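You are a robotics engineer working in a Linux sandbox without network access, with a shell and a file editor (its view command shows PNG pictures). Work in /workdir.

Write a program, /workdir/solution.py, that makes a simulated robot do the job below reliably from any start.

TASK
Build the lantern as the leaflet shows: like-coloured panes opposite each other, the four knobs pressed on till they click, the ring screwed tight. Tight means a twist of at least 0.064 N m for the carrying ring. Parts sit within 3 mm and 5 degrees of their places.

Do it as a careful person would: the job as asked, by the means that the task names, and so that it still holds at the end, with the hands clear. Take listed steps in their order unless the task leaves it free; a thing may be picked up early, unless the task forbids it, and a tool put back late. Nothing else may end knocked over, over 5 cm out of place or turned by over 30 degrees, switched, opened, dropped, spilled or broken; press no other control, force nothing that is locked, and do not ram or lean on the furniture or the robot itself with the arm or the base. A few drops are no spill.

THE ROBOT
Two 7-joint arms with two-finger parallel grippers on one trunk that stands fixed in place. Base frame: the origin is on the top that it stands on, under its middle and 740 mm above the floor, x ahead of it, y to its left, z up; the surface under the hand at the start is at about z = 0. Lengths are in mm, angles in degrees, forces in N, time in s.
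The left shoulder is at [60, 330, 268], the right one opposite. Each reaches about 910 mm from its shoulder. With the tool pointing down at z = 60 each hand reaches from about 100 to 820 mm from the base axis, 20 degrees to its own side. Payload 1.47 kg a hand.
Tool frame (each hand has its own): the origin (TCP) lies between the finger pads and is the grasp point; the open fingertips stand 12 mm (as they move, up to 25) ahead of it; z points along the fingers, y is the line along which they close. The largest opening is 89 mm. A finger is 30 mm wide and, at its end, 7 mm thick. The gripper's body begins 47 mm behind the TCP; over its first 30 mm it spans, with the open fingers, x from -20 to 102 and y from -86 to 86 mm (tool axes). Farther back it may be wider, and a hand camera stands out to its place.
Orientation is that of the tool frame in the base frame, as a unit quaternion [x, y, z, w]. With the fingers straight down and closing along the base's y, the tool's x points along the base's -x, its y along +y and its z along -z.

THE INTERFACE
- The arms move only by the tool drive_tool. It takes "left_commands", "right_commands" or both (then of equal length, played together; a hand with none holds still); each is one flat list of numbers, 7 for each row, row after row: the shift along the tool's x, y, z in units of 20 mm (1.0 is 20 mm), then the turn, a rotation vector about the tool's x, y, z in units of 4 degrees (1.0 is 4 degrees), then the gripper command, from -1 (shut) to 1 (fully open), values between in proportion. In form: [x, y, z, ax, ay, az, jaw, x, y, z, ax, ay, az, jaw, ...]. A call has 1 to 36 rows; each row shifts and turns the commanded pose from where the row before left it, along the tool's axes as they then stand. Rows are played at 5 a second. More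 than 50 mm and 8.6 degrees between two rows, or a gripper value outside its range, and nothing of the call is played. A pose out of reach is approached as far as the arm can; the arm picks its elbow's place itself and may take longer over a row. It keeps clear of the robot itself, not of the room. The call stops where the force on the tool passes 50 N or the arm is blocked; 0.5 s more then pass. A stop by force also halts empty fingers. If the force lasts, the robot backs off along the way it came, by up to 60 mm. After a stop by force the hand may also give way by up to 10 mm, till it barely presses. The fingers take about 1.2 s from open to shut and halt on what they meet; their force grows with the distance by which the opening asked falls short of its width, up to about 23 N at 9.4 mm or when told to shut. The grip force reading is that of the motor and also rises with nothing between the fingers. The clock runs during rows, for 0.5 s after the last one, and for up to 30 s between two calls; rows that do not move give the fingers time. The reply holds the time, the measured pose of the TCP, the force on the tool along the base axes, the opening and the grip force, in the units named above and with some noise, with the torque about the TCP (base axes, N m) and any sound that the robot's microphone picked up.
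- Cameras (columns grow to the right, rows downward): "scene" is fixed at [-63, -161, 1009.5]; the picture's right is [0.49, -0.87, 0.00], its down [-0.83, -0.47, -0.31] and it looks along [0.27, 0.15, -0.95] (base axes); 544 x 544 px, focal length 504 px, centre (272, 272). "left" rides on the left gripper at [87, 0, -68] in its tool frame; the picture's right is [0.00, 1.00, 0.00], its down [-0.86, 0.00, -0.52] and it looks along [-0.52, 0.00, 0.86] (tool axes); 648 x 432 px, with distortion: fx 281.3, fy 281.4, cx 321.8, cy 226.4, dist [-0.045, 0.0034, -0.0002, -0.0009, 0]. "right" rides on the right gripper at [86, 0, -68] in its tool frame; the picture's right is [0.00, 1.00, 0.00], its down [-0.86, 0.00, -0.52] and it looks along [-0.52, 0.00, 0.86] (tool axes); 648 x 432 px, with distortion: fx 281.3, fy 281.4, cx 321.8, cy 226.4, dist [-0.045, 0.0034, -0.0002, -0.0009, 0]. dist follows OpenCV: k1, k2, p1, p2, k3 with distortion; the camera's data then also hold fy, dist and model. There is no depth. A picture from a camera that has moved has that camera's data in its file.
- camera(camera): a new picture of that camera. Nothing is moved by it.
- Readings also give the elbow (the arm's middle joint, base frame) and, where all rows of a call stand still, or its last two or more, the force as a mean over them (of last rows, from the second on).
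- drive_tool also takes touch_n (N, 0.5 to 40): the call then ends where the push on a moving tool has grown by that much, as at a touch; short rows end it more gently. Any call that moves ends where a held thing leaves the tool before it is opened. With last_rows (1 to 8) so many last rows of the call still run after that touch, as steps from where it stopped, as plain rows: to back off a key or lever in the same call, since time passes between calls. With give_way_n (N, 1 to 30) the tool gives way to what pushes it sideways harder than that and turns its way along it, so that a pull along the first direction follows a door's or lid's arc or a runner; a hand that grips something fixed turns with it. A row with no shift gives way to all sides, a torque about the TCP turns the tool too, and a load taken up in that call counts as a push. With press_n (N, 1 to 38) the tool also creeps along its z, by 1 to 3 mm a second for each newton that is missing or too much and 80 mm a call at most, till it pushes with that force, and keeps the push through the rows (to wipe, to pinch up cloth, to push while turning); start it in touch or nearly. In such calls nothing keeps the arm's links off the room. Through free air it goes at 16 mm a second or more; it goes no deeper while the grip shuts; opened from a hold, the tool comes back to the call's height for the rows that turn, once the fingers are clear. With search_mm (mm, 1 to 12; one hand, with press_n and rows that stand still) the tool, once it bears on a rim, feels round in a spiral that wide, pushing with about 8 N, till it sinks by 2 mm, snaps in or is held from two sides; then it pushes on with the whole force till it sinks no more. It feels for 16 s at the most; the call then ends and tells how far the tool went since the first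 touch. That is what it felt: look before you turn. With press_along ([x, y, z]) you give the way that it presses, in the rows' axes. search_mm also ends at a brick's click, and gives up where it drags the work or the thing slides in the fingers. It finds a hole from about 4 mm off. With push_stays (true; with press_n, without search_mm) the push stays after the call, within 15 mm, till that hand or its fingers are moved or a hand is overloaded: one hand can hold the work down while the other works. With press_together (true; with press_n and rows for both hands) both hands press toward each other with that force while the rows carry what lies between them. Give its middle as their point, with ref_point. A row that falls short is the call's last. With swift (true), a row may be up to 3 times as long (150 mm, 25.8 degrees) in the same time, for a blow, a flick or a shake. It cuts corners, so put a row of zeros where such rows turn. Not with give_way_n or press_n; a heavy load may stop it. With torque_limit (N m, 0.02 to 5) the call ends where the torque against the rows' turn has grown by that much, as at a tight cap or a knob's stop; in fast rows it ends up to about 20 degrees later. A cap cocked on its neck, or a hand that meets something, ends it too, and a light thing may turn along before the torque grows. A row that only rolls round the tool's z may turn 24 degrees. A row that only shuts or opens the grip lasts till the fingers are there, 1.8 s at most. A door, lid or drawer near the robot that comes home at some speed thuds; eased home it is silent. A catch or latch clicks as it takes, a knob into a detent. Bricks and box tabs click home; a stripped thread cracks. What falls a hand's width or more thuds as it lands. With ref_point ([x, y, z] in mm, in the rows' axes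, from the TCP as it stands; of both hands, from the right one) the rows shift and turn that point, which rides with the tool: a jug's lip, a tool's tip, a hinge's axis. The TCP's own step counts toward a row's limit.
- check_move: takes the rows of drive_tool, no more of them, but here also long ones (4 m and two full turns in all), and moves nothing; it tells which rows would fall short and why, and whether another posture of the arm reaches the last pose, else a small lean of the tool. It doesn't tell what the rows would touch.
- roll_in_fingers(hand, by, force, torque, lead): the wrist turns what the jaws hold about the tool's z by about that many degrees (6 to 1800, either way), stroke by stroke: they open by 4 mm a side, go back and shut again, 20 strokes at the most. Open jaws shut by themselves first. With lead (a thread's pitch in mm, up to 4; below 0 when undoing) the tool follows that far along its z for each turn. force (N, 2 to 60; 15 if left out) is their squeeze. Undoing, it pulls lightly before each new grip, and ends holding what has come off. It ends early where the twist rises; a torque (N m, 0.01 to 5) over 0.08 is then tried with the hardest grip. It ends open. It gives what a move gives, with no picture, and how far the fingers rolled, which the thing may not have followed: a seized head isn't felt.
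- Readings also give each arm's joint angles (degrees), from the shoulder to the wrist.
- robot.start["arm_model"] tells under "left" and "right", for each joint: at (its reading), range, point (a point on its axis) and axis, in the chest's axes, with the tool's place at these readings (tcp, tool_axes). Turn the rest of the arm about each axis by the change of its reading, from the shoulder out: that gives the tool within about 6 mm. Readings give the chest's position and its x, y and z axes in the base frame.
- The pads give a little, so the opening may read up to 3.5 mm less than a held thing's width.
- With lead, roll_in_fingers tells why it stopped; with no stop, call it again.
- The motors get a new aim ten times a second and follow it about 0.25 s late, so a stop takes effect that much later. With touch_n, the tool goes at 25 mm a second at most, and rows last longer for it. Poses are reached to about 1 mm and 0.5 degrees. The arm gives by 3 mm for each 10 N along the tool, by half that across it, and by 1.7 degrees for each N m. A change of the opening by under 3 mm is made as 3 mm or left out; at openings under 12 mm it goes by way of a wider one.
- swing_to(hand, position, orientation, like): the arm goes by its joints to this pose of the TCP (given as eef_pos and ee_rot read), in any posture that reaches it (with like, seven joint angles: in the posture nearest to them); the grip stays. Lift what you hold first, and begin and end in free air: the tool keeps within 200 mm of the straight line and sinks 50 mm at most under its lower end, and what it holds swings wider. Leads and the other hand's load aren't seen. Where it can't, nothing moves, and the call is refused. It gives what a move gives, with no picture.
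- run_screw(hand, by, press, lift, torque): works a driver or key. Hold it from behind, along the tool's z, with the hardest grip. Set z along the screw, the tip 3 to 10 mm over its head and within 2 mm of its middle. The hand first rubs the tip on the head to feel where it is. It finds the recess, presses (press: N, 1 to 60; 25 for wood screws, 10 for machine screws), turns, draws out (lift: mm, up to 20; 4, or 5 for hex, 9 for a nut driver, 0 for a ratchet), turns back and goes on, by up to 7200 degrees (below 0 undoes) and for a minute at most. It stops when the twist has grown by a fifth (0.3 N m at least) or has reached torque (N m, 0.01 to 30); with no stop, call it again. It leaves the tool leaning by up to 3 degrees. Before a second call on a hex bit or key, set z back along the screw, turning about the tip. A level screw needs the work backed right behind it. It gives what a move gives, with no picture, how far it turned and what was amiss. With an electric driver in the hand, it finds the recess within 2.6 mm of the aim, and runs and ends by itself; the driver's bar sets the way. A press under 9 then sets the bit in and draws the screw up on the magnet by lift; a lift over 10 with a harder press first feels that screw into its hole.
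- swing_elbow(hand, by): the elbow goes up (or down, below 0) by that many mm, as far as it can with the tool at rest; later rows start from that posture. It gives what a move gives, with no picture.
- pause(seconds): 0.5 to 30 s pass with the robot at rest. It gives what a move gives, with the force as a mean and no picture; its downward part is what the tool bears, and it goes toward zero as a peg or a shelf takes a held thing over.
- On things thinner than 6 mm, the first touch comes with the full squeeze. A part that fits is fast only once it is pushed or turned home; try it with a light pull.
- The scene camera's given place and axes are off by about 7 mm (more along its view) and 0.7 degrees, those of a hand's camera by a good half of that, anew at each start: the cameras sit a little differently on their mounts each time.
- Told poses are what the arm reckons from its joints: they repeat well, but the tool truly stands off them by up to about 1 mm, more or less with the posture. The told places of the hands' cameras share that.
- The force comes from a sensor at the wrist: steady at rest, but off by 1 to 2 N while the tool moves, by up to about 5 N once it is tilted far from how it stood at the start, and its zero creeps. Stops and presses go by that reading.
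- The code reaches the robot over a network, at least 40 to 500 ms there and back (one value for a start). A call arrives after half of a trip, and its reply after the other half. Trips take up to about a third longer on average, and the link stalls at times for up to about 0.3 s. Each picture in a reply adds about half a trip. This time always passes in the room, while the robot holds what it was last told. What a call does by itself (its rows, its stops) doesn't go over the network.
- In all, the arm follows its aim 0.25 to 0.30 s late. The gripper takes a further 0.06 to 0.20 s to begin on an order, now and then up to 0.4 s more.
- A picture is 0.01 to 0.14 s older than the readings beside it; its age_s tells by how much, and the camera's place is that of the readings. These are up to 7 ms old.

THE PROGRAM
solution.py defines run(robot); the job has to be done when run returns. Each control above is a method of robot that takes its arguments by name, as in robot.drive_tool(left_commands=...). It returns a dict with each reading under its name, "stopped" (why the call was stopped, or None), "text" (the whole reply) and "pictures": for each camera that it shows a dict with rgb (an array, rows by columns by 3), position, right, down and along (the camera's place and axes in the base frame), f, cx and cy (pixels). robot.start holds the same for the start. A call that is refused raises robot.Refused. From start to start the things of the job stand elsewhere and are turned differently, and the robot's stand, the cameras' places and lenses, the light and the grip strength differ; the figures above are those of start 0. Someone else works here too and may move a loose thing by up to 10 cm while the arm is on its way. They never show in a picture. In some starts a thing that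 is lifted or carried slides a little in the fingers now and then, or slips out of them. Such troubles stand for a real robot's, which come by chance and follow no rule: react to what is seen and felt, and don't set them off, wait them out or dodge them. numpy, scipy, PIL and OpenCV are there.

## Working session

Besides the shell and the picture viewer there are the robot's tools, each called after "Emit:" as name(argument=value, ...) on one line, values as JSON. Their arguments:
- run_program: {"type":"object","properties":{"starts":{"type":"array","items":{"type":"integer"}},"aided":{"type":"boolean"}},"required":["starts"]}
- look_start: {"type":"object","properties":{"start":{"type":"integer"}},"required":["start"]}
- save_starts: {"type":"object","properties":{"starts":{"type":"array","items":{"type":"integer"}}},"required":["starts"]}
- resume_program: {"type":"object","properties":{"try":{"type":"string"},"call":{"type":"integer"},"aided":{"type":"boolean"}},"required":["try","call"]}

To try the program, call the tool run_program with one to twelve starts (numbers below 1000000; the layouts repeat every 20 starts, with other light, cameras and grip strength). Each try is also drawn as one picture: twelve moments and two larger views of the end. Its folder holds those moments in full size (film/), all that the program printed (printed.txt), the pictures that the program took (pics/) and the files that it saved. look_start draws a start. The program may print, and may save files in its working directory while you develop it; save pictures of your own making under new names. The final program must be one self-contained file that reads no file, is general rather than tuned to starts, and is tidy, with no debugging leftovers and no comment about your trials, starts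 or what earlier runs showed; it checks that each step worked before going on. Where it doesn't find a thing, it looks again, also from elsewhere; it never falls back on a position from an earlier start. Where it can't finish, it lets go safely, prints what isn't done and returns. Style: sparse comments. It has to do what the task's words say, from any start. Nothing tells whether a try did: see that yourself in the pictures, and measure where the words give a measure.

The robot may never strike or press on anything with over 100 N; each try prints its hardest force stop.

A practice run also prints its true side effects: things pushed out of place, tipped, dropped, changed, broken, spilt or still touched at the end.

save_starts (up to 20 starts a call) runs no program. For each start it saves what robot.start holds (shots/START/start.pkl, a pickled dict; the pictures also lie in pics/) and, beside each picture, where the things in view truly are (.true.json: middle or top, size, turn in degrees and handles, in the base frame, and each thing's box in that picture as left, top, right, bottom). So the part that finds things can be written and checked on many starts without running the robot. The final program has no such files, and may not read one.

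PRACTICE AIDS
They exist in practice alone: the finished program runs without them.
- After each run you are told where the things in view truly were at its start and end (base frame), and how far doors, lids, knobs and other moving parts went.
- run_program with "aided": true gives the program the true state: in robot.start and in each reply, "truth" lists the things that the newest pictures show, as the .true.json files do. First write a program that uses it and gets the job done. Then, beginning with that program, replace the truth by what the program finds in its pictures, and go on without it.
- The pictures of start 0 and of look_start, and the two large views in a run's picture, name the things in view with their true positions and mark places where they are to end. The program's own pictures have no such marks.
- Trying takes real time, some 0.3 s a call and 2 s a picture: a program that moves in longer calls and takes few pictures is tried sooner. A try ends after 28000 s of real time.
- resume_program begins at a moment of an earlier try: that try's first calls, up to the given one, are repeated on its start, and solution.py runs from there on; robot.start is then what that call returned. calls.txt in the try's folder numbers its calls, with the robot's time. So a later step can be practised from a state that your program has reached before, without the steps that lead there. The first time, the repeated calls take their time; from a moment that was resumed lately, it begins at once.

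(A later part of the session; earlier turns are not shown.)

View /workdir/pics/sc0.png

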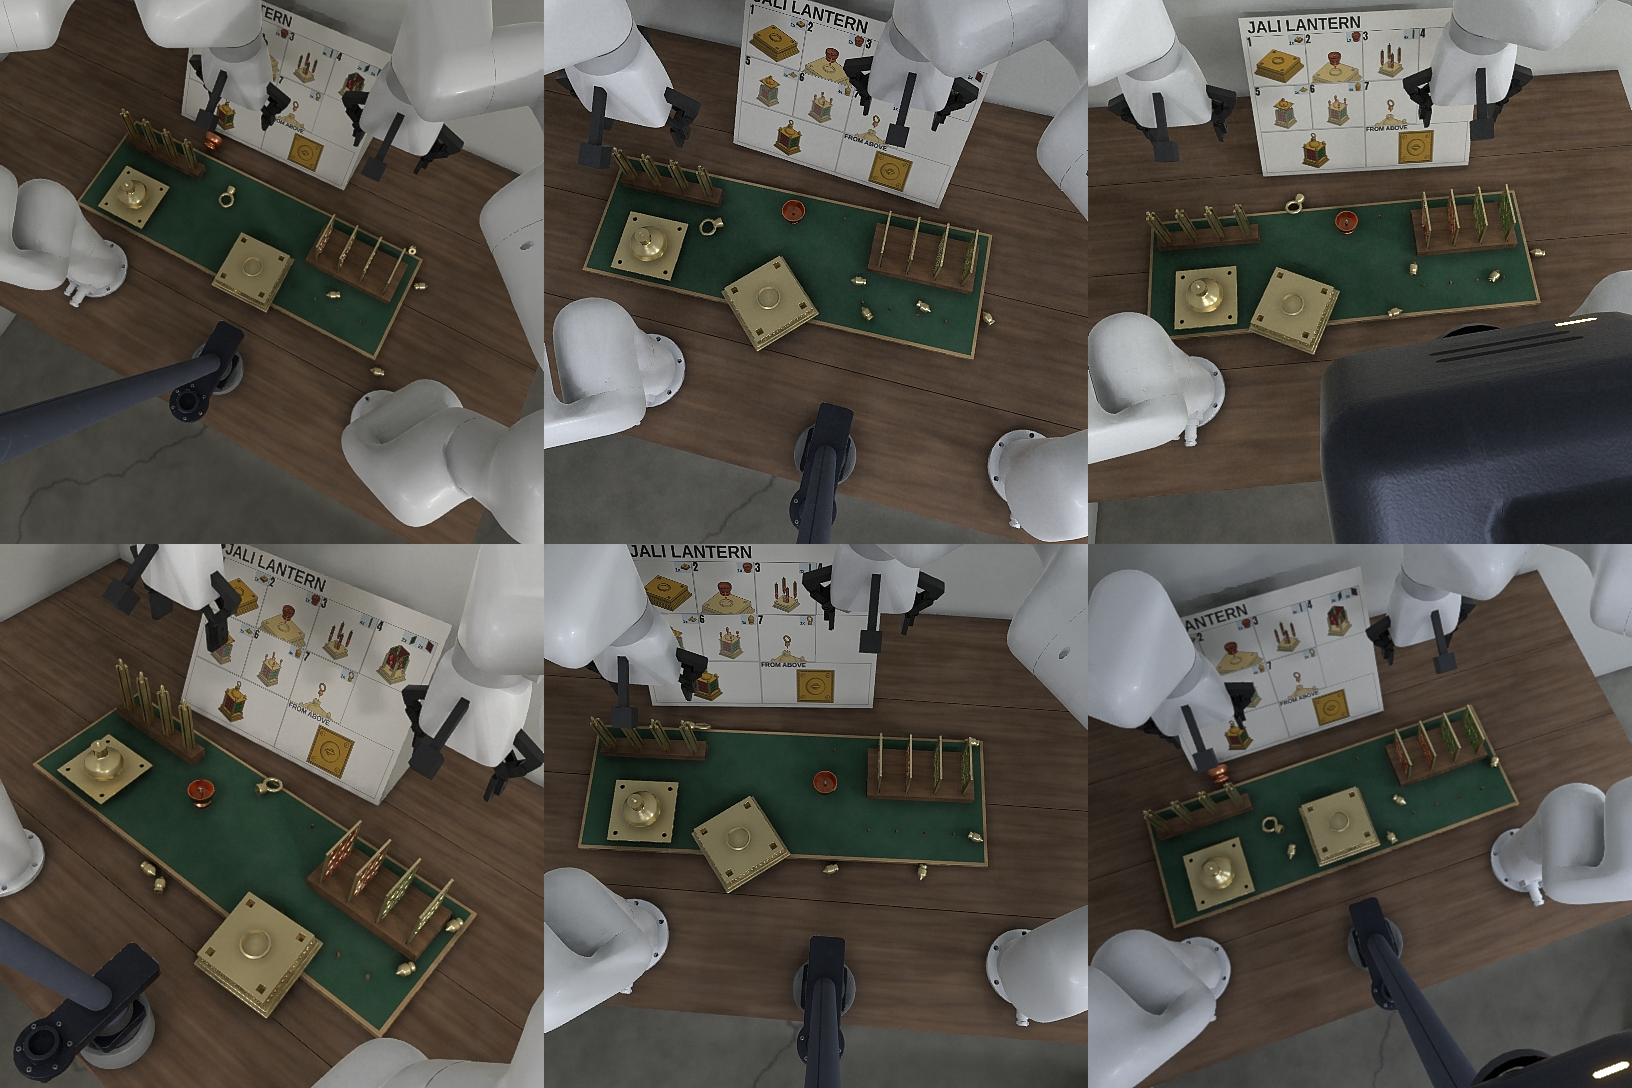

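View /workdir/pics/l0.png

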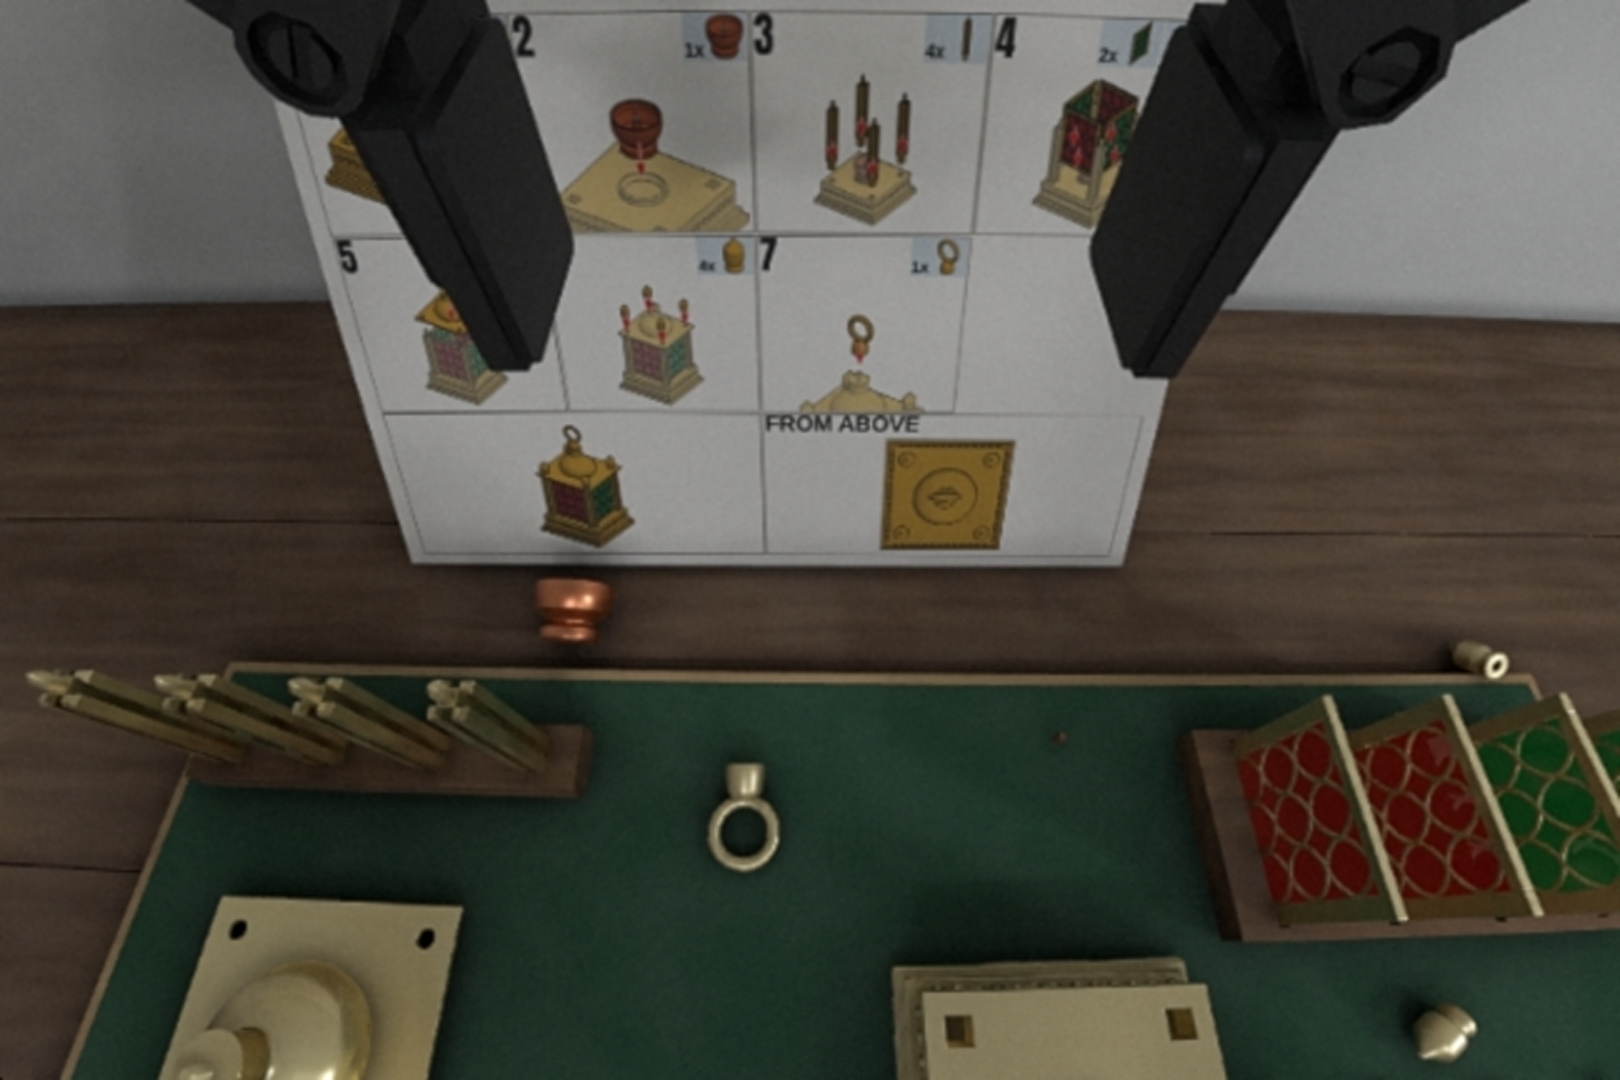

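Emit:
look_start(start=3)

```text
time: 0.0
left_eef_pos: [350.1, 174.7, 352.3]
left_ee_rot: [0.001, 1.0, 0.0, 0.0]
left_wrist_force: [0.0, 0.0, 0.0]
left_ft_torque: [0.0, 0.0, 0.0]
left_opening: 88.8
left_finger_force: 0.1
left_joint angles: [52.7, -30.6, -17.9, 123.2, -9.0, 86.2, -142.3]
left_elbow: [9.1, 423.9, 546.2]
right_eef_pos: [427.0, -179.8, 282.1]
right_ee_rot: [0.002, 1.0, 0.0, 0.001]
right_wrist_force: [0.0, 0.0, 0.0]
right_ft_torque: [0.0, 0.0, 0.0]
right_opening: 88.8
right_finger_force: 0.1
right_joint angles: [81.9, -26.6, -50.0, 123.5, -20.9, 75.3, -139.3]
right_elbow: [86.2, -436.1, 545.0]
chest position: [0.0, -0.1, 268.0]
chest axes: [[1.0, -0.0002, 0.0], [0.0002, 1.0, 0.0], [0.0, 0.0, 1.0]]
pictures: runs/002_start3/pics/000_scene.png, runs/002_start3/pics/000_right.png, runs/002_start3/pics/000_left.png
```

View /workdir/pics/sc1.png

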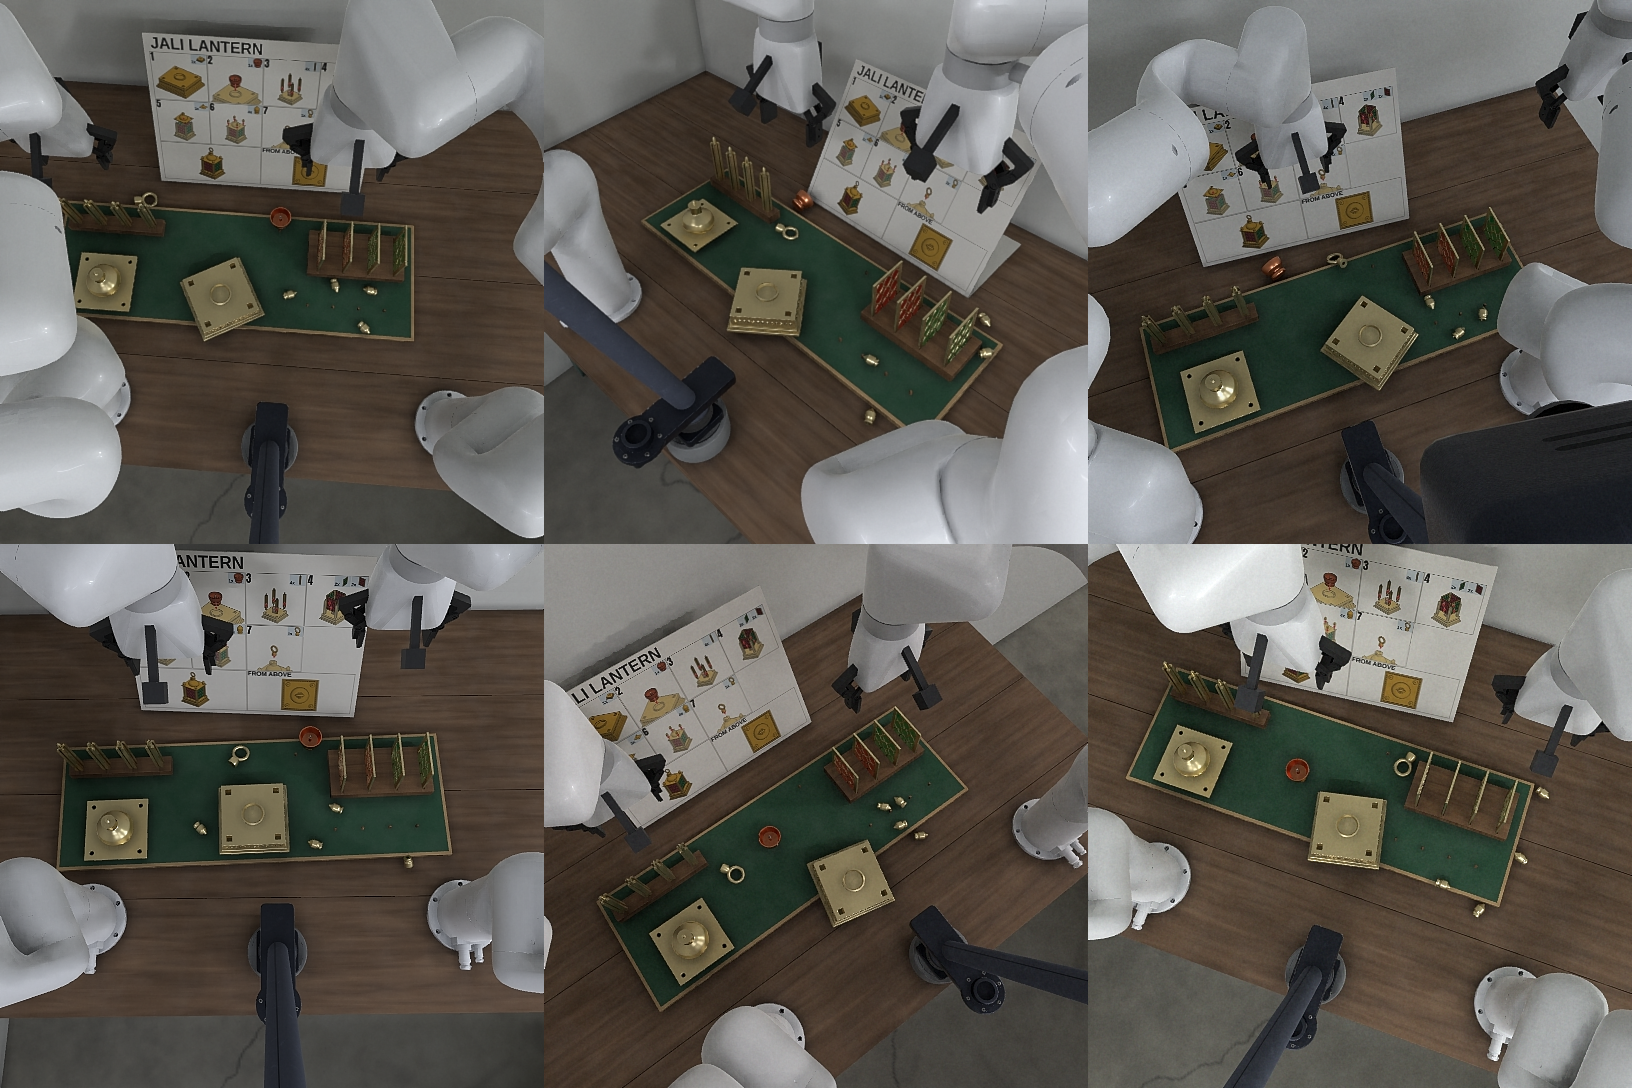

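View /workdir/pics/sc2.png

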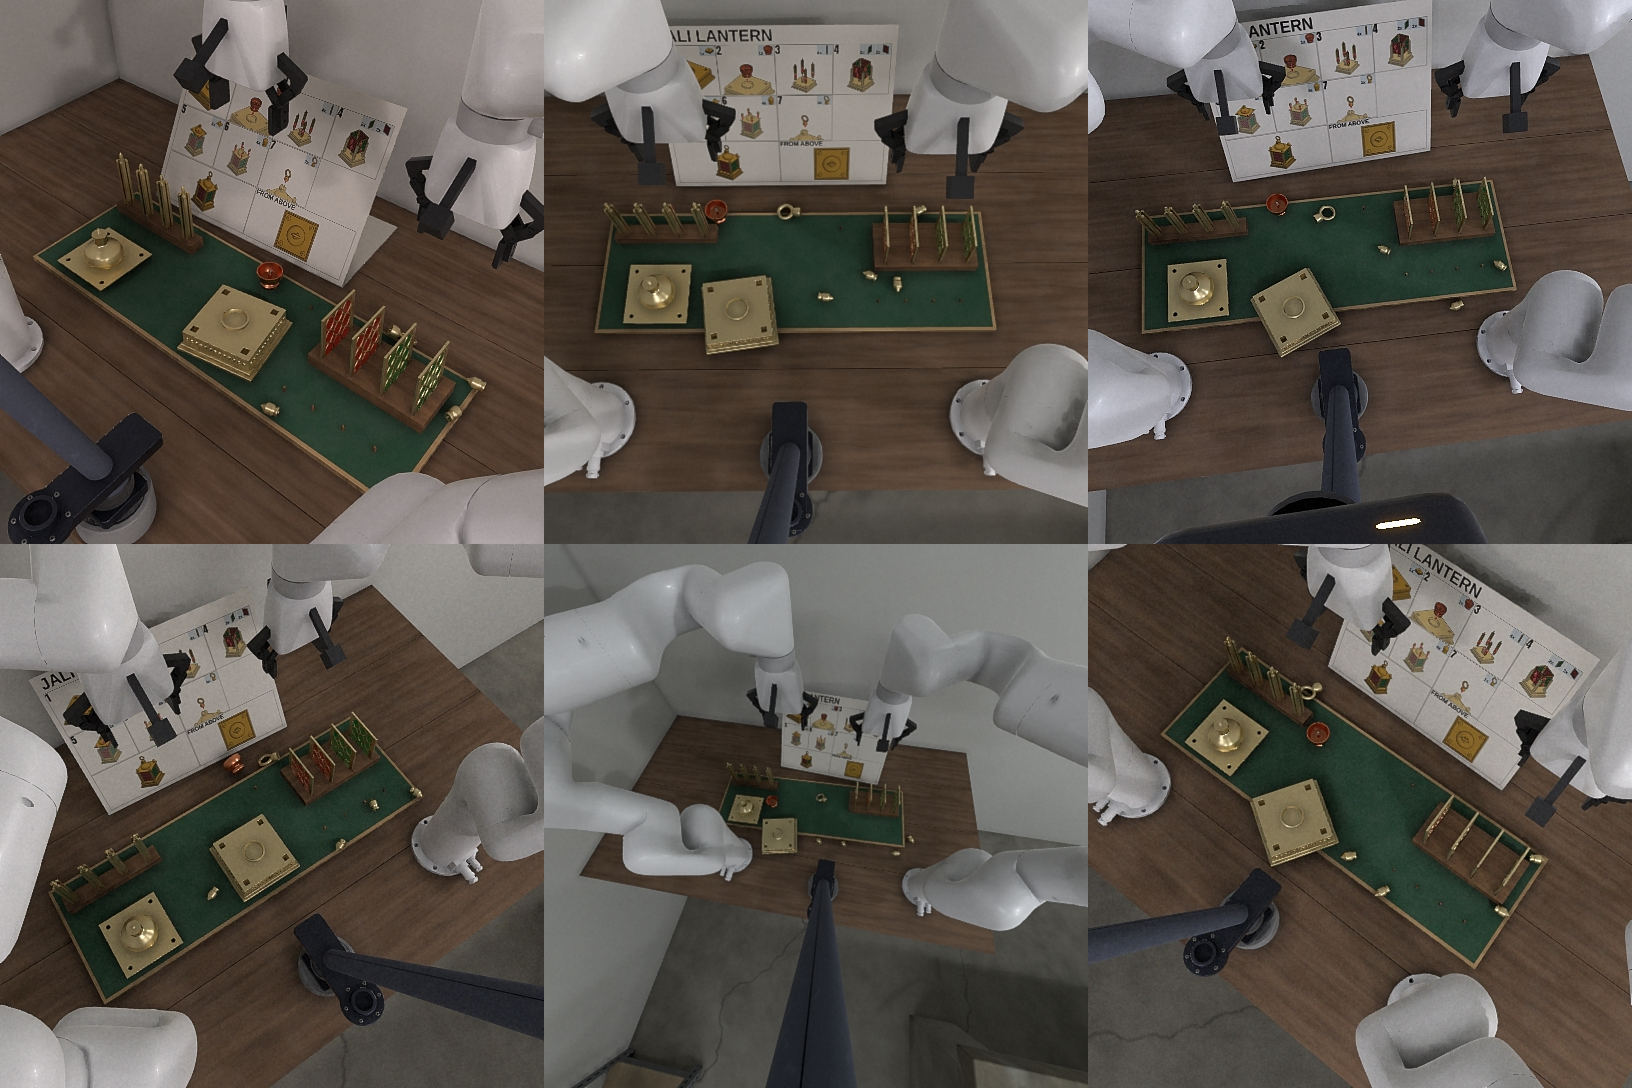

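```bash
mkdir -p /workdir/dev && cd /workdir && cat > dev/base0.py <<'E'
import numpy as np, cv2, pickle, time
from scipy.spatial.transform import Rotation as Rot
def rz(a): return Rot.from_euler('z',a,degrees=True).as_matrix()
def ry(a): return Rot.from_euler('y',a,degrees=True).as_matrix()
def rx(a): return Rot.from_euler('x',a,degrees=True).as_matrix()
DOWN=np.diag([-1.,1,-1])
class H:
    def __init__(s,robot):
        s.r=robot; s.last=robot.start; s.jaw={'left':1.,'right':1.}; s.n=0
    def pose(s,h):
        return np.array(s.last[h+'_eef_pos'],float), Rot.from_quat(s.last[h+'_ee_rot']).as_matrix()
    def rows(s,p0,R0,p1,R1,jaw,v=40,w=8):
        rv=Rot.from_matrix(R0.T@R1).as_rotvec()
        n=int(max(1,np.ceil(np.linalg.norm(p1-p0)/v),np.ceil(np.degrees(np.linalg.norm(rv))/w)))
        out=[];R=R0
        for i in range(n):
            out.append(list(R.T@(p1-p0)/n/20)+list(np.degrees(rv)/n/4)+[jaw])
            R=R@Rot.from_rotvec(rv/n).as_matrix()
        return out
    def drive(s,h,rows,**k):
        for i in range(0,len(rows),36):
            s.last=s.r.drive_tool(**{h+'_commands':[float(x) for r in rows[i:i+36] for x in r]},**k)
            if s.last['stopped']: print('STOP',s.last['stopped']); break
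        return s.last
    def go(s,h,p,R=None,jaw=None,v=40,w=8,**k):
        p0,R0=s.pose(h)
        if R is None: R=R0
        if jaw is not None: s.jaw[h]=jaw
        return s.drive(h,s.rows(p0,R0,np.array(p,float),R,s.jaw[h],v,w),**k)
    def grip(s,h,jaw):
        s.jaw[h]=jaw
        return s.drive(h,[[0]*6+[jaw]])
    def snap(s,c,name):
        r=s.r.camera(camera=c)
        pickle.dump(r,open(name+'.pkl','wb'))
        return r
CAMR=np.array([[0,1,0],[-0.8556,0,-0.5177],[-0.5177,0,0.8556]]).T
def view(target,dist,yaw,pitch):
    """tool pose whose camera looks at target; pitch 0 = camera looks straight down"""
    R=rz(yaw)@ry(31.18-pitch)@DOWN
    al=R@CAMR[:,2]
    return np.array(target,float)-al*dist-R@np.array([87,0,-68.]),R
E
cat > dev/e1.py <<'E'
def run(robot):
    h=H(robot)
    print(robot.start.keys()); print(robot.start.get('truth')[:2])
    t=time.time()
    r=h.go('left',[300,200,300],DOWN)
    print(time.time()-t, r.keys(), r['pictures'].keys()); print(r['text'])
    print({k:v for k,v in r.items() if k not in('pictures','text','truth')})
    r=h.snap('left','a0'); print(r.keys(), r['text'])
    r=robot.check_move(left_commands=[0,0,5,0,0,0,1,0,0,0,0,0,30,1,0,0,0,0,0,30,1]); print(r)
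    h.go('right',[350,-380,300],DOWN)
    i=0
    for tg,d,yaw,pi in [([205,35,50],220,0,0),([205,35,50],160,0,0),([205,35,40],170,-60,45),([231,346,60],170,0,0),([231,346,60],170,0,35),([351,291,135],150,0,0),([351,291,135],140,0,35),([327,167,18],150,0,10),([431,267,19],160,-20,0)]:
        p,R=view(tg,d,yaw,pi)
        p0,R0=h.pose('left')
        h.go('left',[p0[0],p0[1],max(p0[2],230)],R0)
        h.go('left',[p[0],p[1],max(p[2],230)],R)
        r=h.go('left',p,R)
        print(i,p,h.pose('left')[0],r['left_joint angles'],r['time'])
        h.snap('left','v%d'%i); i+=1
E
cat dev/base0.py dev/e1.py > solution.py; python3 -c "
exec(open('dev/base0.py').read())
for tg,d,yaw,pi in [([205,35,50],220,0,0),([205,35,50],160,0,0),([205,35,40],170,-60,45),([231,346,60],170,0,0),([231,346,60],170,0,35),([351,291,135],150,0,0),([351,291,135],140,0,35),([327,167,18],150,0,10),([431,267,19],160,-20,0)]:
    p,R=view(tg,d,yaw,pi); print(p.round(),(R@CAMR[:,2]).round(2),R[:,2].round(2))
"
```

```text
[244.  35. 167.] [-0.  0. -1.] [-0.52  0.   -0.86]
[244.  35. 107.] [-0.  0. -1.] [-0.52  0.   -0.86]
[195.  52. 115.] [ 0.35 -0.61 -0.71] [ 0.12 -0.21 -0.97]
[270. 346. 127.] [-0.  0. -1.] [-0.52  0.   -0.86]
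[225. 346. 137.] [ 0.57  0.   -0.82] [ 0.07  0.   -1.  ]
[390. 291. 182.] [-0.  0. -1.] [-0.52  0.   -0.86]
[362. 291. 188.] [ 0.57  0.   -0.82] [ 0.07  0.   -1.  ]
[358. 167.  71.] [ 0.17  0.   -0.98] [-0.36  0.   -0.93]
[468. 254.  76.] [-0.  0. -1.] [-0.49  0.18 -0.86]
```

```bash
cd /workdir; sed -i 's/(\[431,267,19\],160,-20,0)/([431,267,19],230,0,20)/' dev/e1.py; cat dev/base0.py dev/e1.py > solution.py
```

```text
(no output)
```

Emit:
run_program(starts=[0], aided=true)

```text
start 0: the program ran to its end; ended at 46 s after 40 calls; force stops 0; side effects: none; picture: runs/003_start0/film.png
truly, at the start (base frame, mm): lantern plinth middle [205.0, 35.0, 34.0], turned -179.0 degrees; copper oil burner middle [431.0, 267.0, 19.0], turned -70.0 degrees; grooved post middle [351.0, 416.0, 78.0], turned -90.0 degrees; red jali pane middle [321.0, -67.0, 63.0], turned 0.0 degrees; grooved post middle [351.0, 366.0, 78.0], turned -90.0 degrees; green jali pane middle [321.0, -167.0, 63.0], turned 0.0 degrees; grooved post middle [351.0, 316.0, 78.0], turned -90.0 degrees; red jali pane middle [321.0, -117.0, 63.0], turned 0.0 degrees; grooved post middle [351.0, 266.0, 78.0], turned -90.0 degrees; green jali pane middle [321.0, -217.0, 63.0], turned 0.0 degrees; domed lantern roof middle [231.0, 346.0, 53.0], turned -90.0 degrees; acorn knob middle [411.0, -235.0, 10.0], turned -8.0 degrees; acorn knob middle [143.0, -276.0, 8.0], turned -167.0 degrees; acorn knob middle [238.0, -132.0, 20.0], turned -138.0 degrees; acorn knob middle [345.0, -284.0, 8.0], turned 120.0 degrees; carrying ring middle [327.0, 167.0, 18.0], turned -89.0 degrees
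truly, at the end (base frame, mm): lantern plinth middle [205.0, 35.0, 34.0], turned -179.0 degrees; copper oil burner middle [431.0, 267.0, 19.0], turned -70.0 degrees; grooved post middle [351.0, 416.0, 78.0], turned -90.0 degrees; red jali pane middle [321.0, -67.0, 63.0], turned 0.0 degrees; grooved post middle [351.0, 366.0, 78.0], turned -90.0 degrees; green jali pane middle [321.0, -167.0, 63.0], turned 0.0 degrees; grooved post middle [351.0, 316.0, 78.0], turned -90.0 degrees; red jali pane middle [321.0, -117.0, 63.0], turned 0.0 degrees; grooved post middle [351.0, 266.0, 78.0], turned -90.0 degrees; green jali pane middle [321.0, -217.0, 63.0], turned 0.0 degrees; domed lantern roof middle [231.0, 346.0, 53.0], turned -90.0 degrees; acorn knob middle [411.0, -235.0, 10.0], turned -8.0 degrees; acorn knob middle [143.0, -276.0, 8.0], turned -167.0 degrees; acorn knob middle [238.0, -132.0, 20.0], turned -138.0 degrees; acorn knob middle [345.0, -284.0, 8.0], turned 120.0 degrees; carrying ring middle [327.0, 167.0, 18.0], turned -89.0 degrees
': 2, 'foot_top_z': [16.0, 109.0]}, {'name': 'grooved post', 'centre': [351.0, 316.0, 78.0], 'size': [14.0, 14.0, 124.0], 'yaw': -90.0, 'tilt': 0, 'foot_top_z': [16.0, 140.0]}, {'name': 'red jali pane', 'centre': [321.0, -117.0, 63.0], 'size': [78.0, 3.0, 93.0], 'yaw': 0.0, 'tilt': 2, 'foot_top_z': [16.0, 109.0]}, {'name': 'grooved post', 'centre': [351.0, 266.0, 78.0], 'size': [14.0, 14.0, 124.0], 'yaw': -90.0, 'tilt': 0, 'foot_top_z': [16.0, 140.0]}, {'name': 'green jali pane', 'centre': [321.0, -217.0, 63.0], 'size': [78.0, 3.0, 93.0], 'yaw': 0.0, 'tilt': 2, 'foot_top_z': [16.0, 109.0]}, {'name': 'domed lantern roof', 'centre': [231.0, 346.0, 53.0], 'size': [112.0, 112.0, 65.0], 'yaw': -90.0, 'tilt': 0, 'foot_top_z':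 [20.0, 85.0]}, {'name': 'acorn knob', 'centre': [411.0, -235.0, 10.0], 'size': [16.0, 16.0, 26.0], 'yaw': -8.0, 'tilt': 137, 'foot_top_z': [-6.0, 26.0]}, {'name': 'acorn knob', 'centre': [143.0, -276.0, 8.0], 'size': [16.0, 16.0, 26.0], 'yaw': -167.0, 'tilt': 87, 'foot_top_z': [-4.0, 20.0]}, {'name': 'acorn knob', 'centre': [238.0, -132.0, 20.0], 'size': [16.0, 16.0, 26.0], 'yaw': -138.0, 'tilt': 87, 'foot_top_z': [10.0, 30.0]}, {'name': 'acorn knob', 'centre': [345.0, -284.0, 8.0], 'size': [16.0, 16.0, 26.0], 'yaw': 120.0, 'tilt': 87, 'foot_top_z': [0.0, 17.0]}, {'name': 'carrying ring', 'centre': [327.0, 167.0, 18.0], 'size': [36.0, 19.0, 48.0], 'yaw': -89.0, 'tilt': 99, 'foot_top_z': [5.0, 31.0]}], 'pictures': {}}
0 [244.23849278  35.         166.78767805] [244.   35.5 166.8] [68.4, -1.9, -24.0, 130.2, 21.3, 75.7, -145.3] 8.2
1 [244.2353275   35.         106.78573867] [245.  35. 106.] [66.1, 5.5, -21.4, 133.1, 25.1, 67.8, -150.6] 12.2
2 [195.25953096  51.87098727 114.96881643] [194.9  53.2 115.1] [76.3, -31.7, -15.6, 169.8, -18.2, 28.4, -163.0] 17.9
3 [270.23585505 346.         126.7860619 ] [269.3 347.  126.8] [53.1, -25.2, -54.8, 149.1, -17.4, 79.6, -165.0] 23.5
4 [224.83321949 346.         137.21270105] [228.9 345.9 230.5] [34.3, -77.3, -24.2, 161.2, -24.0, 94.1, -153.2] 27.6
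5 [390.23479996 291.         181.78541543] [389.8 290.5 181.5] [106.8, -20.2, -95.9, 120.4, -11.7, 89.2, -160.3] 32.5
6 [362.03977235 291.         187.63643763] [361.  290.9 187.6] [61.0, -50.2, -47.1, 152.4, -39.0, 68.5, -139.1] 36.8
7 [357.51453305 167.          70.88769136] [357.7 167.4  70.4] [89.5, 14.8, -66.4, 136.4, 24.4, 60.9, -175.1] 41.3
8 [424.50856748 267.         151.56228456] [424.3 267.2 151.5] [86.0, -18.9, -73.8, 133.5, -17.4, 64.1, -156.0] 45.8
```

```bash
cd /workdir; ls runs/003_start0 runs/003_start0/pics | head -70; cut -c1-700 runs/003_start0/printed.txt | head -70; cat runs/003_start0/calls.txt | cut -c1-200 | head -12
```

```text
runs/003_start0:
a0.pkl
calls.txt
film
film.png
pics
printed.txt
solution.py
v0.pkl
v1.pkl
v2.pkl
v3.pkl
v4.pkl
v5.pkl
v6.pkl
v7.pkl
v8.pkl

runs/003_start0/pics:
000_left.json
000_left.png
000_right.json
000_right.png
000_scene.json
000_scene.png
002_left.json
002_left.png
009_left.json
009_left.png
014_left.json
014_left.png
019_left.json
019_left.png
024_left.json
024_left.png
029_left.json
029_left.png
033_left.json
033_left.png
038_left.json
038_left.png
043_left.json
043_left.png
048_left.json
048_left.png
dict_keys(['stopped', 'text', 'time', 'left_eef_pos', 'left_ee_rot', 'left_wrist_force', 'left_ft_torque', 'left_opening', 'left_finger_force', 'left_joint angles', 'left_elbow', 'right_eef_pos', 'right_ee_rot', 'right_wrist_force', 'right_ft_torque', 'right_opening', 'right_finger_force', 'right_joint angles', 'right_elbow', 'chest position', 'chest axes', 'truth', 'pictures', 'arm_model'])
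[{'name': 'lantern plinth', 'centre': [205.0, 35.0, 34.0], 'size': [128.0, 128.0, 43.0], 'yaw': -179.0, 'tilt': 0, 'foot_top_z': [12.0, 55.0]}, {'name': 'copper oil burner', 'centre': [431.0, 267.0, 19.0], 'size': [42.0, 42.0, 32.0], 'yaw': -70.0, 'tilt': 75, 'foot_top_z': [-14.0, 51.0]}]
2.0064897537231445 dict_keys(['stopped', 'text', 'time', 'left_eef_pos', 'left_ee_rot', 'left_wrist_force', 'left_ft_torque', 'left_opening', 'left_finger_force', 'left_joint angles', 'left_elbow', 'right_eef_pos', 'right_ee_rot', 'right_wrist_force', 'right_ft_torque', 'right_opening', 'right_finger_force', 'right_joint angles', 'right_elbow', "left joints allow a turn about the tool's z of", 'chest position', 'chest axes', 'truth', 'pictures']) dict_keys([])
time: 1.3
left_eef_pos: [299.2, 200.6, 299.9]
left_ee_rot: [0.0, 1.0, 0.0, 0.002]
left_wrist_force: [-0.1, 0.0, 0.2]
left_ft_torque: [0.01, -0.01, 0.0]
left_opening: 88.8
left_finger_force: 0.0
left_joint angles: [56.3, -44.7, -19.3, 139.9, -13.7, 83.2, -136.1]
left_elbow: [-20.0, 482.0, 511.0]
right_eef_pos: [373.9, -117.4, 366.5]
right_ee_rot: [0.0, 1.0, 0.001, 0.001]
right_wrist_force: [0.1, 0.0, -0.1]
right_ft_torque: [-0.01, 0.02, -0.01]
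right_opening: 88.8
right_finger_force: 0.1
right_joint angles: [59.2, -20.3, -20.1, 113.2, -6.8, 85.9, -139.2]
right_elbow: [47.0, -386.9, 560.1]
left joints allow a turn about the tool's z of: [120.0, -360.0]
chest position: [-0.1, -0.1, 268.1]
chest axes: [[1.0, 0.0, 0.0], [0.0, 1.0, 0.0], [0.0, 0.0, 1.0]]
{'stopped': None, 'time': 1.3, 'left_eef_pos': [299.2, 200.6, 299.9], 'left_ee_rot': [0.0, 1.0, 0.0, 0.002], 'left_wrist_force': [-0.1, 0.0, 0.2], 'left_ft_torque': [0.01, -0.01, 0.0], 'left_opening': 88.8, 'left_finger_force': 0.0, 'left_joint angles': [56.3, -44.7, -19.3, 139.9, -13.7, 83.2, -136.1], 'left_elbow': [-20.0, 482.0, 511.0], 'right_eef_pos': [373.9, -117.4, 366.5], 'right_ee_rot': [0.0, 1.0, 0.001, 0.001], 'right_wrist_force': [0.1, 0.0, -0.1], 'right_ft_torque': [-0.01, 0.02, -0.01], 'right_opening': 88.8, 'right_finger_force': 0.1, 'right_joint angles': [59.2, -20.3, -20.1, 113.2, -6.8, 85.9, -139.2], 'right_elbow': [47.0, -386.9, 560.1], "left joints allow a turn about the t
dict_keys(['stopped', 'text', 'taken', 'truth', 'pictures']) taken
{'stopped': None, 'text': 'left hand would fall short: row 2, 3 (row 2: joint 2, 7 at its end (1 is at the shoulder); short by 1.0 mm and 22.0 degrees; another posture of the arm reaches the last pose)', 'left hand would fall short': 'row 2, 3 (row 2: joint 2, 7 at its end (1 is at the shoulder); short by 1.0 mm and 22.0 degrees; another posture of the arm reaches the last pose)', 'truth': [{'name': 'lantern plinth', 'centre': [205.0, 35.0, 34.0], 'size': [128.0, 128.0, 43.0], 'yaw': -179.0, 'tilt': 0, 'foot_top_z': [12.0, 55.0]}, {'name': 'copper oil burner', 'centre': [431.0, 267.0, 19.0], 'size': [42.0, 42.0, 32.0], 'yaw': -70.0, 'tilt': 75, 'foot_top_z': [-14.0, 51.0]}, {'name': 'grooved
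0 [244.23849278  35.         166.78767805] [244.   35.5 166.8] [68.4, -1.9, -24.0, 130.2, 21.3, 75.7, -145.3] 8.2
1 [244.2353275   35.         106.78573867] [245.  35. 106.] [66.1, 5.5, -21.4, 133.1, 25.1, 67.8, -150.6] 12.2
2 [195.25953096  51.87098727 114.96881643] [194.9  53.2 115.1] [76.3, -31.7, -15.6, 169.8, -18.2, 28.4, -163.0] 17.9
3 [270.23585505 346.         126.7860619 ] [269.3 347.  126.8] [53.1, -25.2, -54.8, 149.1, -17.4, 79.6, -165.0] 23.5
4 [224.83321949 346.         137.21270105] [228.9 345.9 230.5] [34.3, -77.3, -24.2, 161.2, -24.0, 94.1, -153.2] 27.6
5 [390.23479996 291.         181.78541543] [389.8 290.5 181.5] [106.8, -20.2, -95.9, 120.4, -11.7, 89.2, -160.3] 32.5
6 [362.03977235 291.         187.63643763] [361.  290.9 187.6] [61.0, -50.2, -47.1, 152.4, -39.0, 68.5, -139.1] 36.8
7 [357.51453305 167.          70.88769136] [357.7 167.4  70.4] [89.5, 14.8, -66.4, 136.4, 24.4, 60.9, -175.1] 41.3
8 [424.50856748 267.         151.56228456] [424.3 267.2 151.5] [86.0, -18.9, -73.8, 133.5, -17.4, 64.1, -156.0] 45.8
1 1.3 s drive_tool
2 1.4 s camera
3 1.7 s check_move
4 4.6 s drive_tool
5 5.5 s drive_tool
6 7.2 s drive_tool
7 8.2 s drive_tool
8 8.4 s camera
9 9.6 s drive_tool
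10 10.7 s drive_tool
11 12.2 s drive_tool
12 12.3 s camera
```

```bash
cd /workdir; cat > dev/mont.py <<'E'
import cv2,sys,numpy as np
def mont(ims,out,cols=2,scale=1.0,rot=False):
    ims=[cv2.imread(i) if isinstance(i,str) else i for i in ims]
    if rot: ims=[cv2.rotate(i,cv2.ROTATE_180) for i in ims]
    if scale!=1: ims=[cv2.resize(i,None,fx=scale,fy=scale,interpolation=cv2.INTER_CUBIC if scale>1 else cv2.INTER_AREA) for i in ims]
    h=max(i.shape[0] for i in ims); w=max(i.shape[1] for i in ims)
    rows=(len(ims)+cols-1)//cols
    M=np.zeros((rows*h,cols*w,3),np.uint8)
    for k,i in enumerate(ims):
        M[k//cols*h:k//cols*h+i.shape[0],k%cols*w:k%cols*w+i.shape[1]]=i
    cv2.imwrite(out,M)
if __name__=='__main__':
    mont(sys.argv[4:],sys.argv[1],int(sys.argv[2]),float(sys.argv[3]))
E
cd runs/003_start0/pics; python3 - <<'E'
import sys; sys.path.insert(0,'/workdir/dev')
from mont import *
f=['014','019','024','033','038','043']
ims=[cv2.imread(x+'_left.png')[76:376,150:500] for x in f]
mont(ims,'/workdir/pics/m.png',3,1.7)
E
```

```text
(no output)
```

View /workdir/pics/m.png

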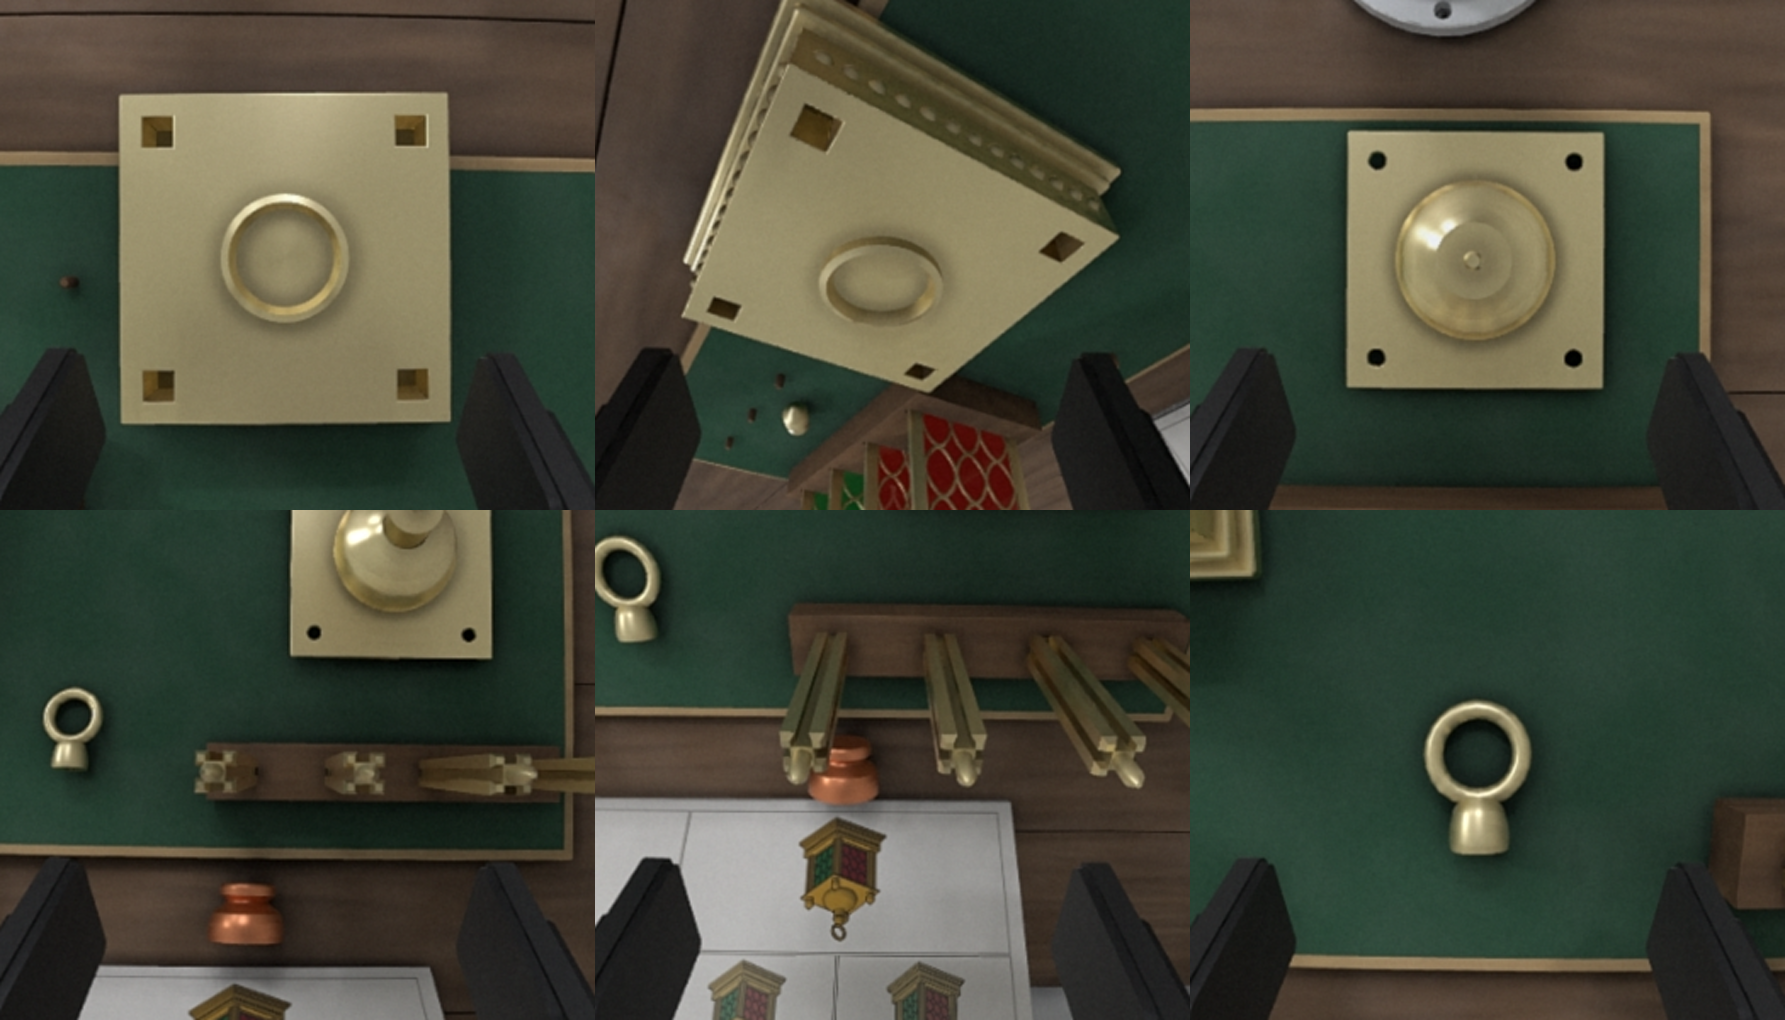

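```bash
cd /workdir; cat > dev/kin0.py <<'E'
class Arm:
    def __init__(s,m,chest):
        s.at=np.array(m['at']); s.lim=np.array(m['range']); s.pt=np.array(m['point'])+chest
        s.ax=np.array(m['axis']); s.ax/=np.linalg.norm(s.ax,axis=1)[:,None]
        s.tcp=np.array(m['tcp'])+chest; s.R=np.array(m['tool_axes']).T
    def fk(s,q):
        R=np.eye(3); t=np.zeros(3); P=[];A=[]
        rs=Rot.from_rotvec(s.ax*np.radians(q-s.at)[:,None]).as_matrix()
        for i in range(7):
            P.append(R@s.pt[i]+t); A.append(R@s.ax[i])
            t=t+R@(s.pt[i]-rs[i]@s.pt[i]); R=R@rs[i]
        return R@s.tcp+t,R@s.R,np.array(P),np.array(A)
    def ik(s,p,R,q0,it=60):
        q=np.array(q0,float)
        for _ in range(it):
            pp,RR,P,A=s.fk(q)
            e=np.r_[p-pp,200*Rot.from_matrix(R@RR.T).as_rotvec()]
            if np.linalg.norm(e)<.1: return q,True
            J=np.vstack([np.cross(A,pp-P).T,200*A.T])
            dq=np.degrees(J.T@np.linalg.solve(J@J.T+100*np.eye(6),e))
            q=np.clip(q+dq*min(1,15/np.abs(dq).max()),s.lim[:,0]+3,s.lim[:,1]-3)
        return q,False
E
cat > dev/e2.py <<'E'
def tool(z,xhint):
    z=np.array(z,float);z/=np.linalg.norm(z);x=np.array(xhint,float);x-=z*(x@z);x/=np.linalg.norm(x)
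    return np.c_[x,np.cross(z,x),z]
def run(robot):
    h=H(robot)
    def pr(s,hand):
        r=h.last; print(s,r[hand+'_eef_pos'],r[hand+'_ee_rot'],'F',r[hand+'_wrist_force'],'op',r[hand+'_opening'],r[hand+'_finger_force'],r[hand+'_joint angles'],r['stopped'],r['time'])
    h.go('left',[300,300,320],DOWN)
    # touch heights
    h.go('right',[340,50,200],DOWN)
    for j in [1,.5,0,-.3,-.6,-.8,-1]:
        h.go('right',[340,50,48]); h.grip('right',j)
        h.snap('right','fing%d'%int(j*10))
        h.go('right',[340,50,15],v=1.5,touch_n=3); pr('touch %.1f'%j,'right')
        if j==1: print(h.last['text'])
    h.go('right',[340,50,200],DOWN,jaw=1)
    i=0
    for tg,d,yaw,pi in [([238,-132,20],125,0,0),([238,-132,20],125,45,10),([238,-132,20],125,90,10),([238,-132,20],120,135,30),([321,-142,100],130,0,10),([411,-235,10],190,0,0)]:
        p,R=view(tg,d,yaw,pi)
        p0,R0=h.pose('right')
        if i<4:
            R=rz(yaw)@ry(0)@DOWN; p=np.array(tg)+[0,0,25]+R@[15,0,0]
            if i==0: R=rz(-90)@DOWN;p=np.array(tg)+[0,0,25]+R@[15,0,0]
        h.go('right',[p0[0],p0[1],max(p0[2],180)],R0)
        h.go('right',[p[0],p[1],max(p[2],180)],R)
        if i in(0,2,4,5): r=h.go('right',p,R)
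        pr('v%d'%i,'right')
        h.snap('right','k%d'%i); i+=1
    h.go('right',[400,-200,300],DOWN)
    # post
    h.go('left',[351,266,200],rz(90)@DOWN,jaw=0); h.go('left',[351,266,125]); h.snap('left','post_pre'); h.grip('left',-1); pr('post','left'); h.snap('left','post_in')
    h.go('left',[351,266,170],v=10); pr('lift','left')
    h.go('left',[351,266,300]); h.go('left',[330,60,330],rz(90)@DOWN); pr('show','left')
    h.snap('left','post_held')
    for k,(tg,d) in enumerate([([330,60,235],130),([330,60,280],150),([330,60,360],230)]):
        p,R=view(tg,d,60,80)
        h.go('right',p-[0,40,0] if k==0 else p,R); h.go('right',p,R); pr('look','right')
        h.snap('right','post%d'%k)
        if k==0: h.go('right',p-[40,80,0],R)
    h.snap('scene','sc')
E
cat dev/base0.py dev/e2.py > solution.py; python3 -c "
exec(open('dev/base0.py').read());exec(open('dev/kin0.py').read())
s=pickle.load(open('shots/0/start.pkl','rb'))
a=Arm(s['arm_model']['right'],np.array(s['chest position']))
print(a.fk(a.at)[0])
for k,(tg,d) in enumerate([([330,60,235],130),([330,60,280],150),([330,60,360],230)]):
    p,R=view(tg,d,60,80);print(p,R[:,2],a.ik(p,R,a.at))
"
```

```text
[ 373.8 -117.5  366.6]
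[320.21751008  43.05623043 278.28882244] [ 0.37632239  0.65180951 -0.65842678] (array([  71.13771532,  -28.47378983,  -22.35174426,  157.72598885,
        -26.1667852 ,    0.93748973, -167.41038055]), True)
[310.36920583  25.99846711 326.76293732] [ 0.37632239  0.65180951 -0.65842678] (array([  72.58825531,  -39.25851428,  -21.25369063,  155.81680575,
        -24.45615628,   13.70294993, -168.88590878]), True)
[270.97598886 -42.23258616 420.65939681] [ 0.37632239  0.65180951 -0.65842678] (array([  74.29179554,  -61.53484275,  -16.09061231,  150.65666922,
        -21.47466792,   41.51048093, -170.17883645]), True)
```

```bash
cd /workdir; python3 - <<'E'
s=open('dev/e2.py').read()
s=s.replace("h.go('left',[330,60,330],rz(90)@DOWN)","h.go('left',[350,100,330],rz(-60)@DOWN)")
s=s.replace("[([330,60,235],130),([330,60,280],150),([330,60,360],230)]","[([350,100,215],165),([350,100,260],190),([350,100,330],260)]")
s=s.replace("h.go('right',[400,-200,300],DOWN)","h.go('right',[400,-200,200]);h.go('right',[350,-200,300],DOWN)")
open('dev/e2.py','w').write(s)
E
cat dev/base0.py dev/e2.py > solution.py
```

```text
(no output)
```

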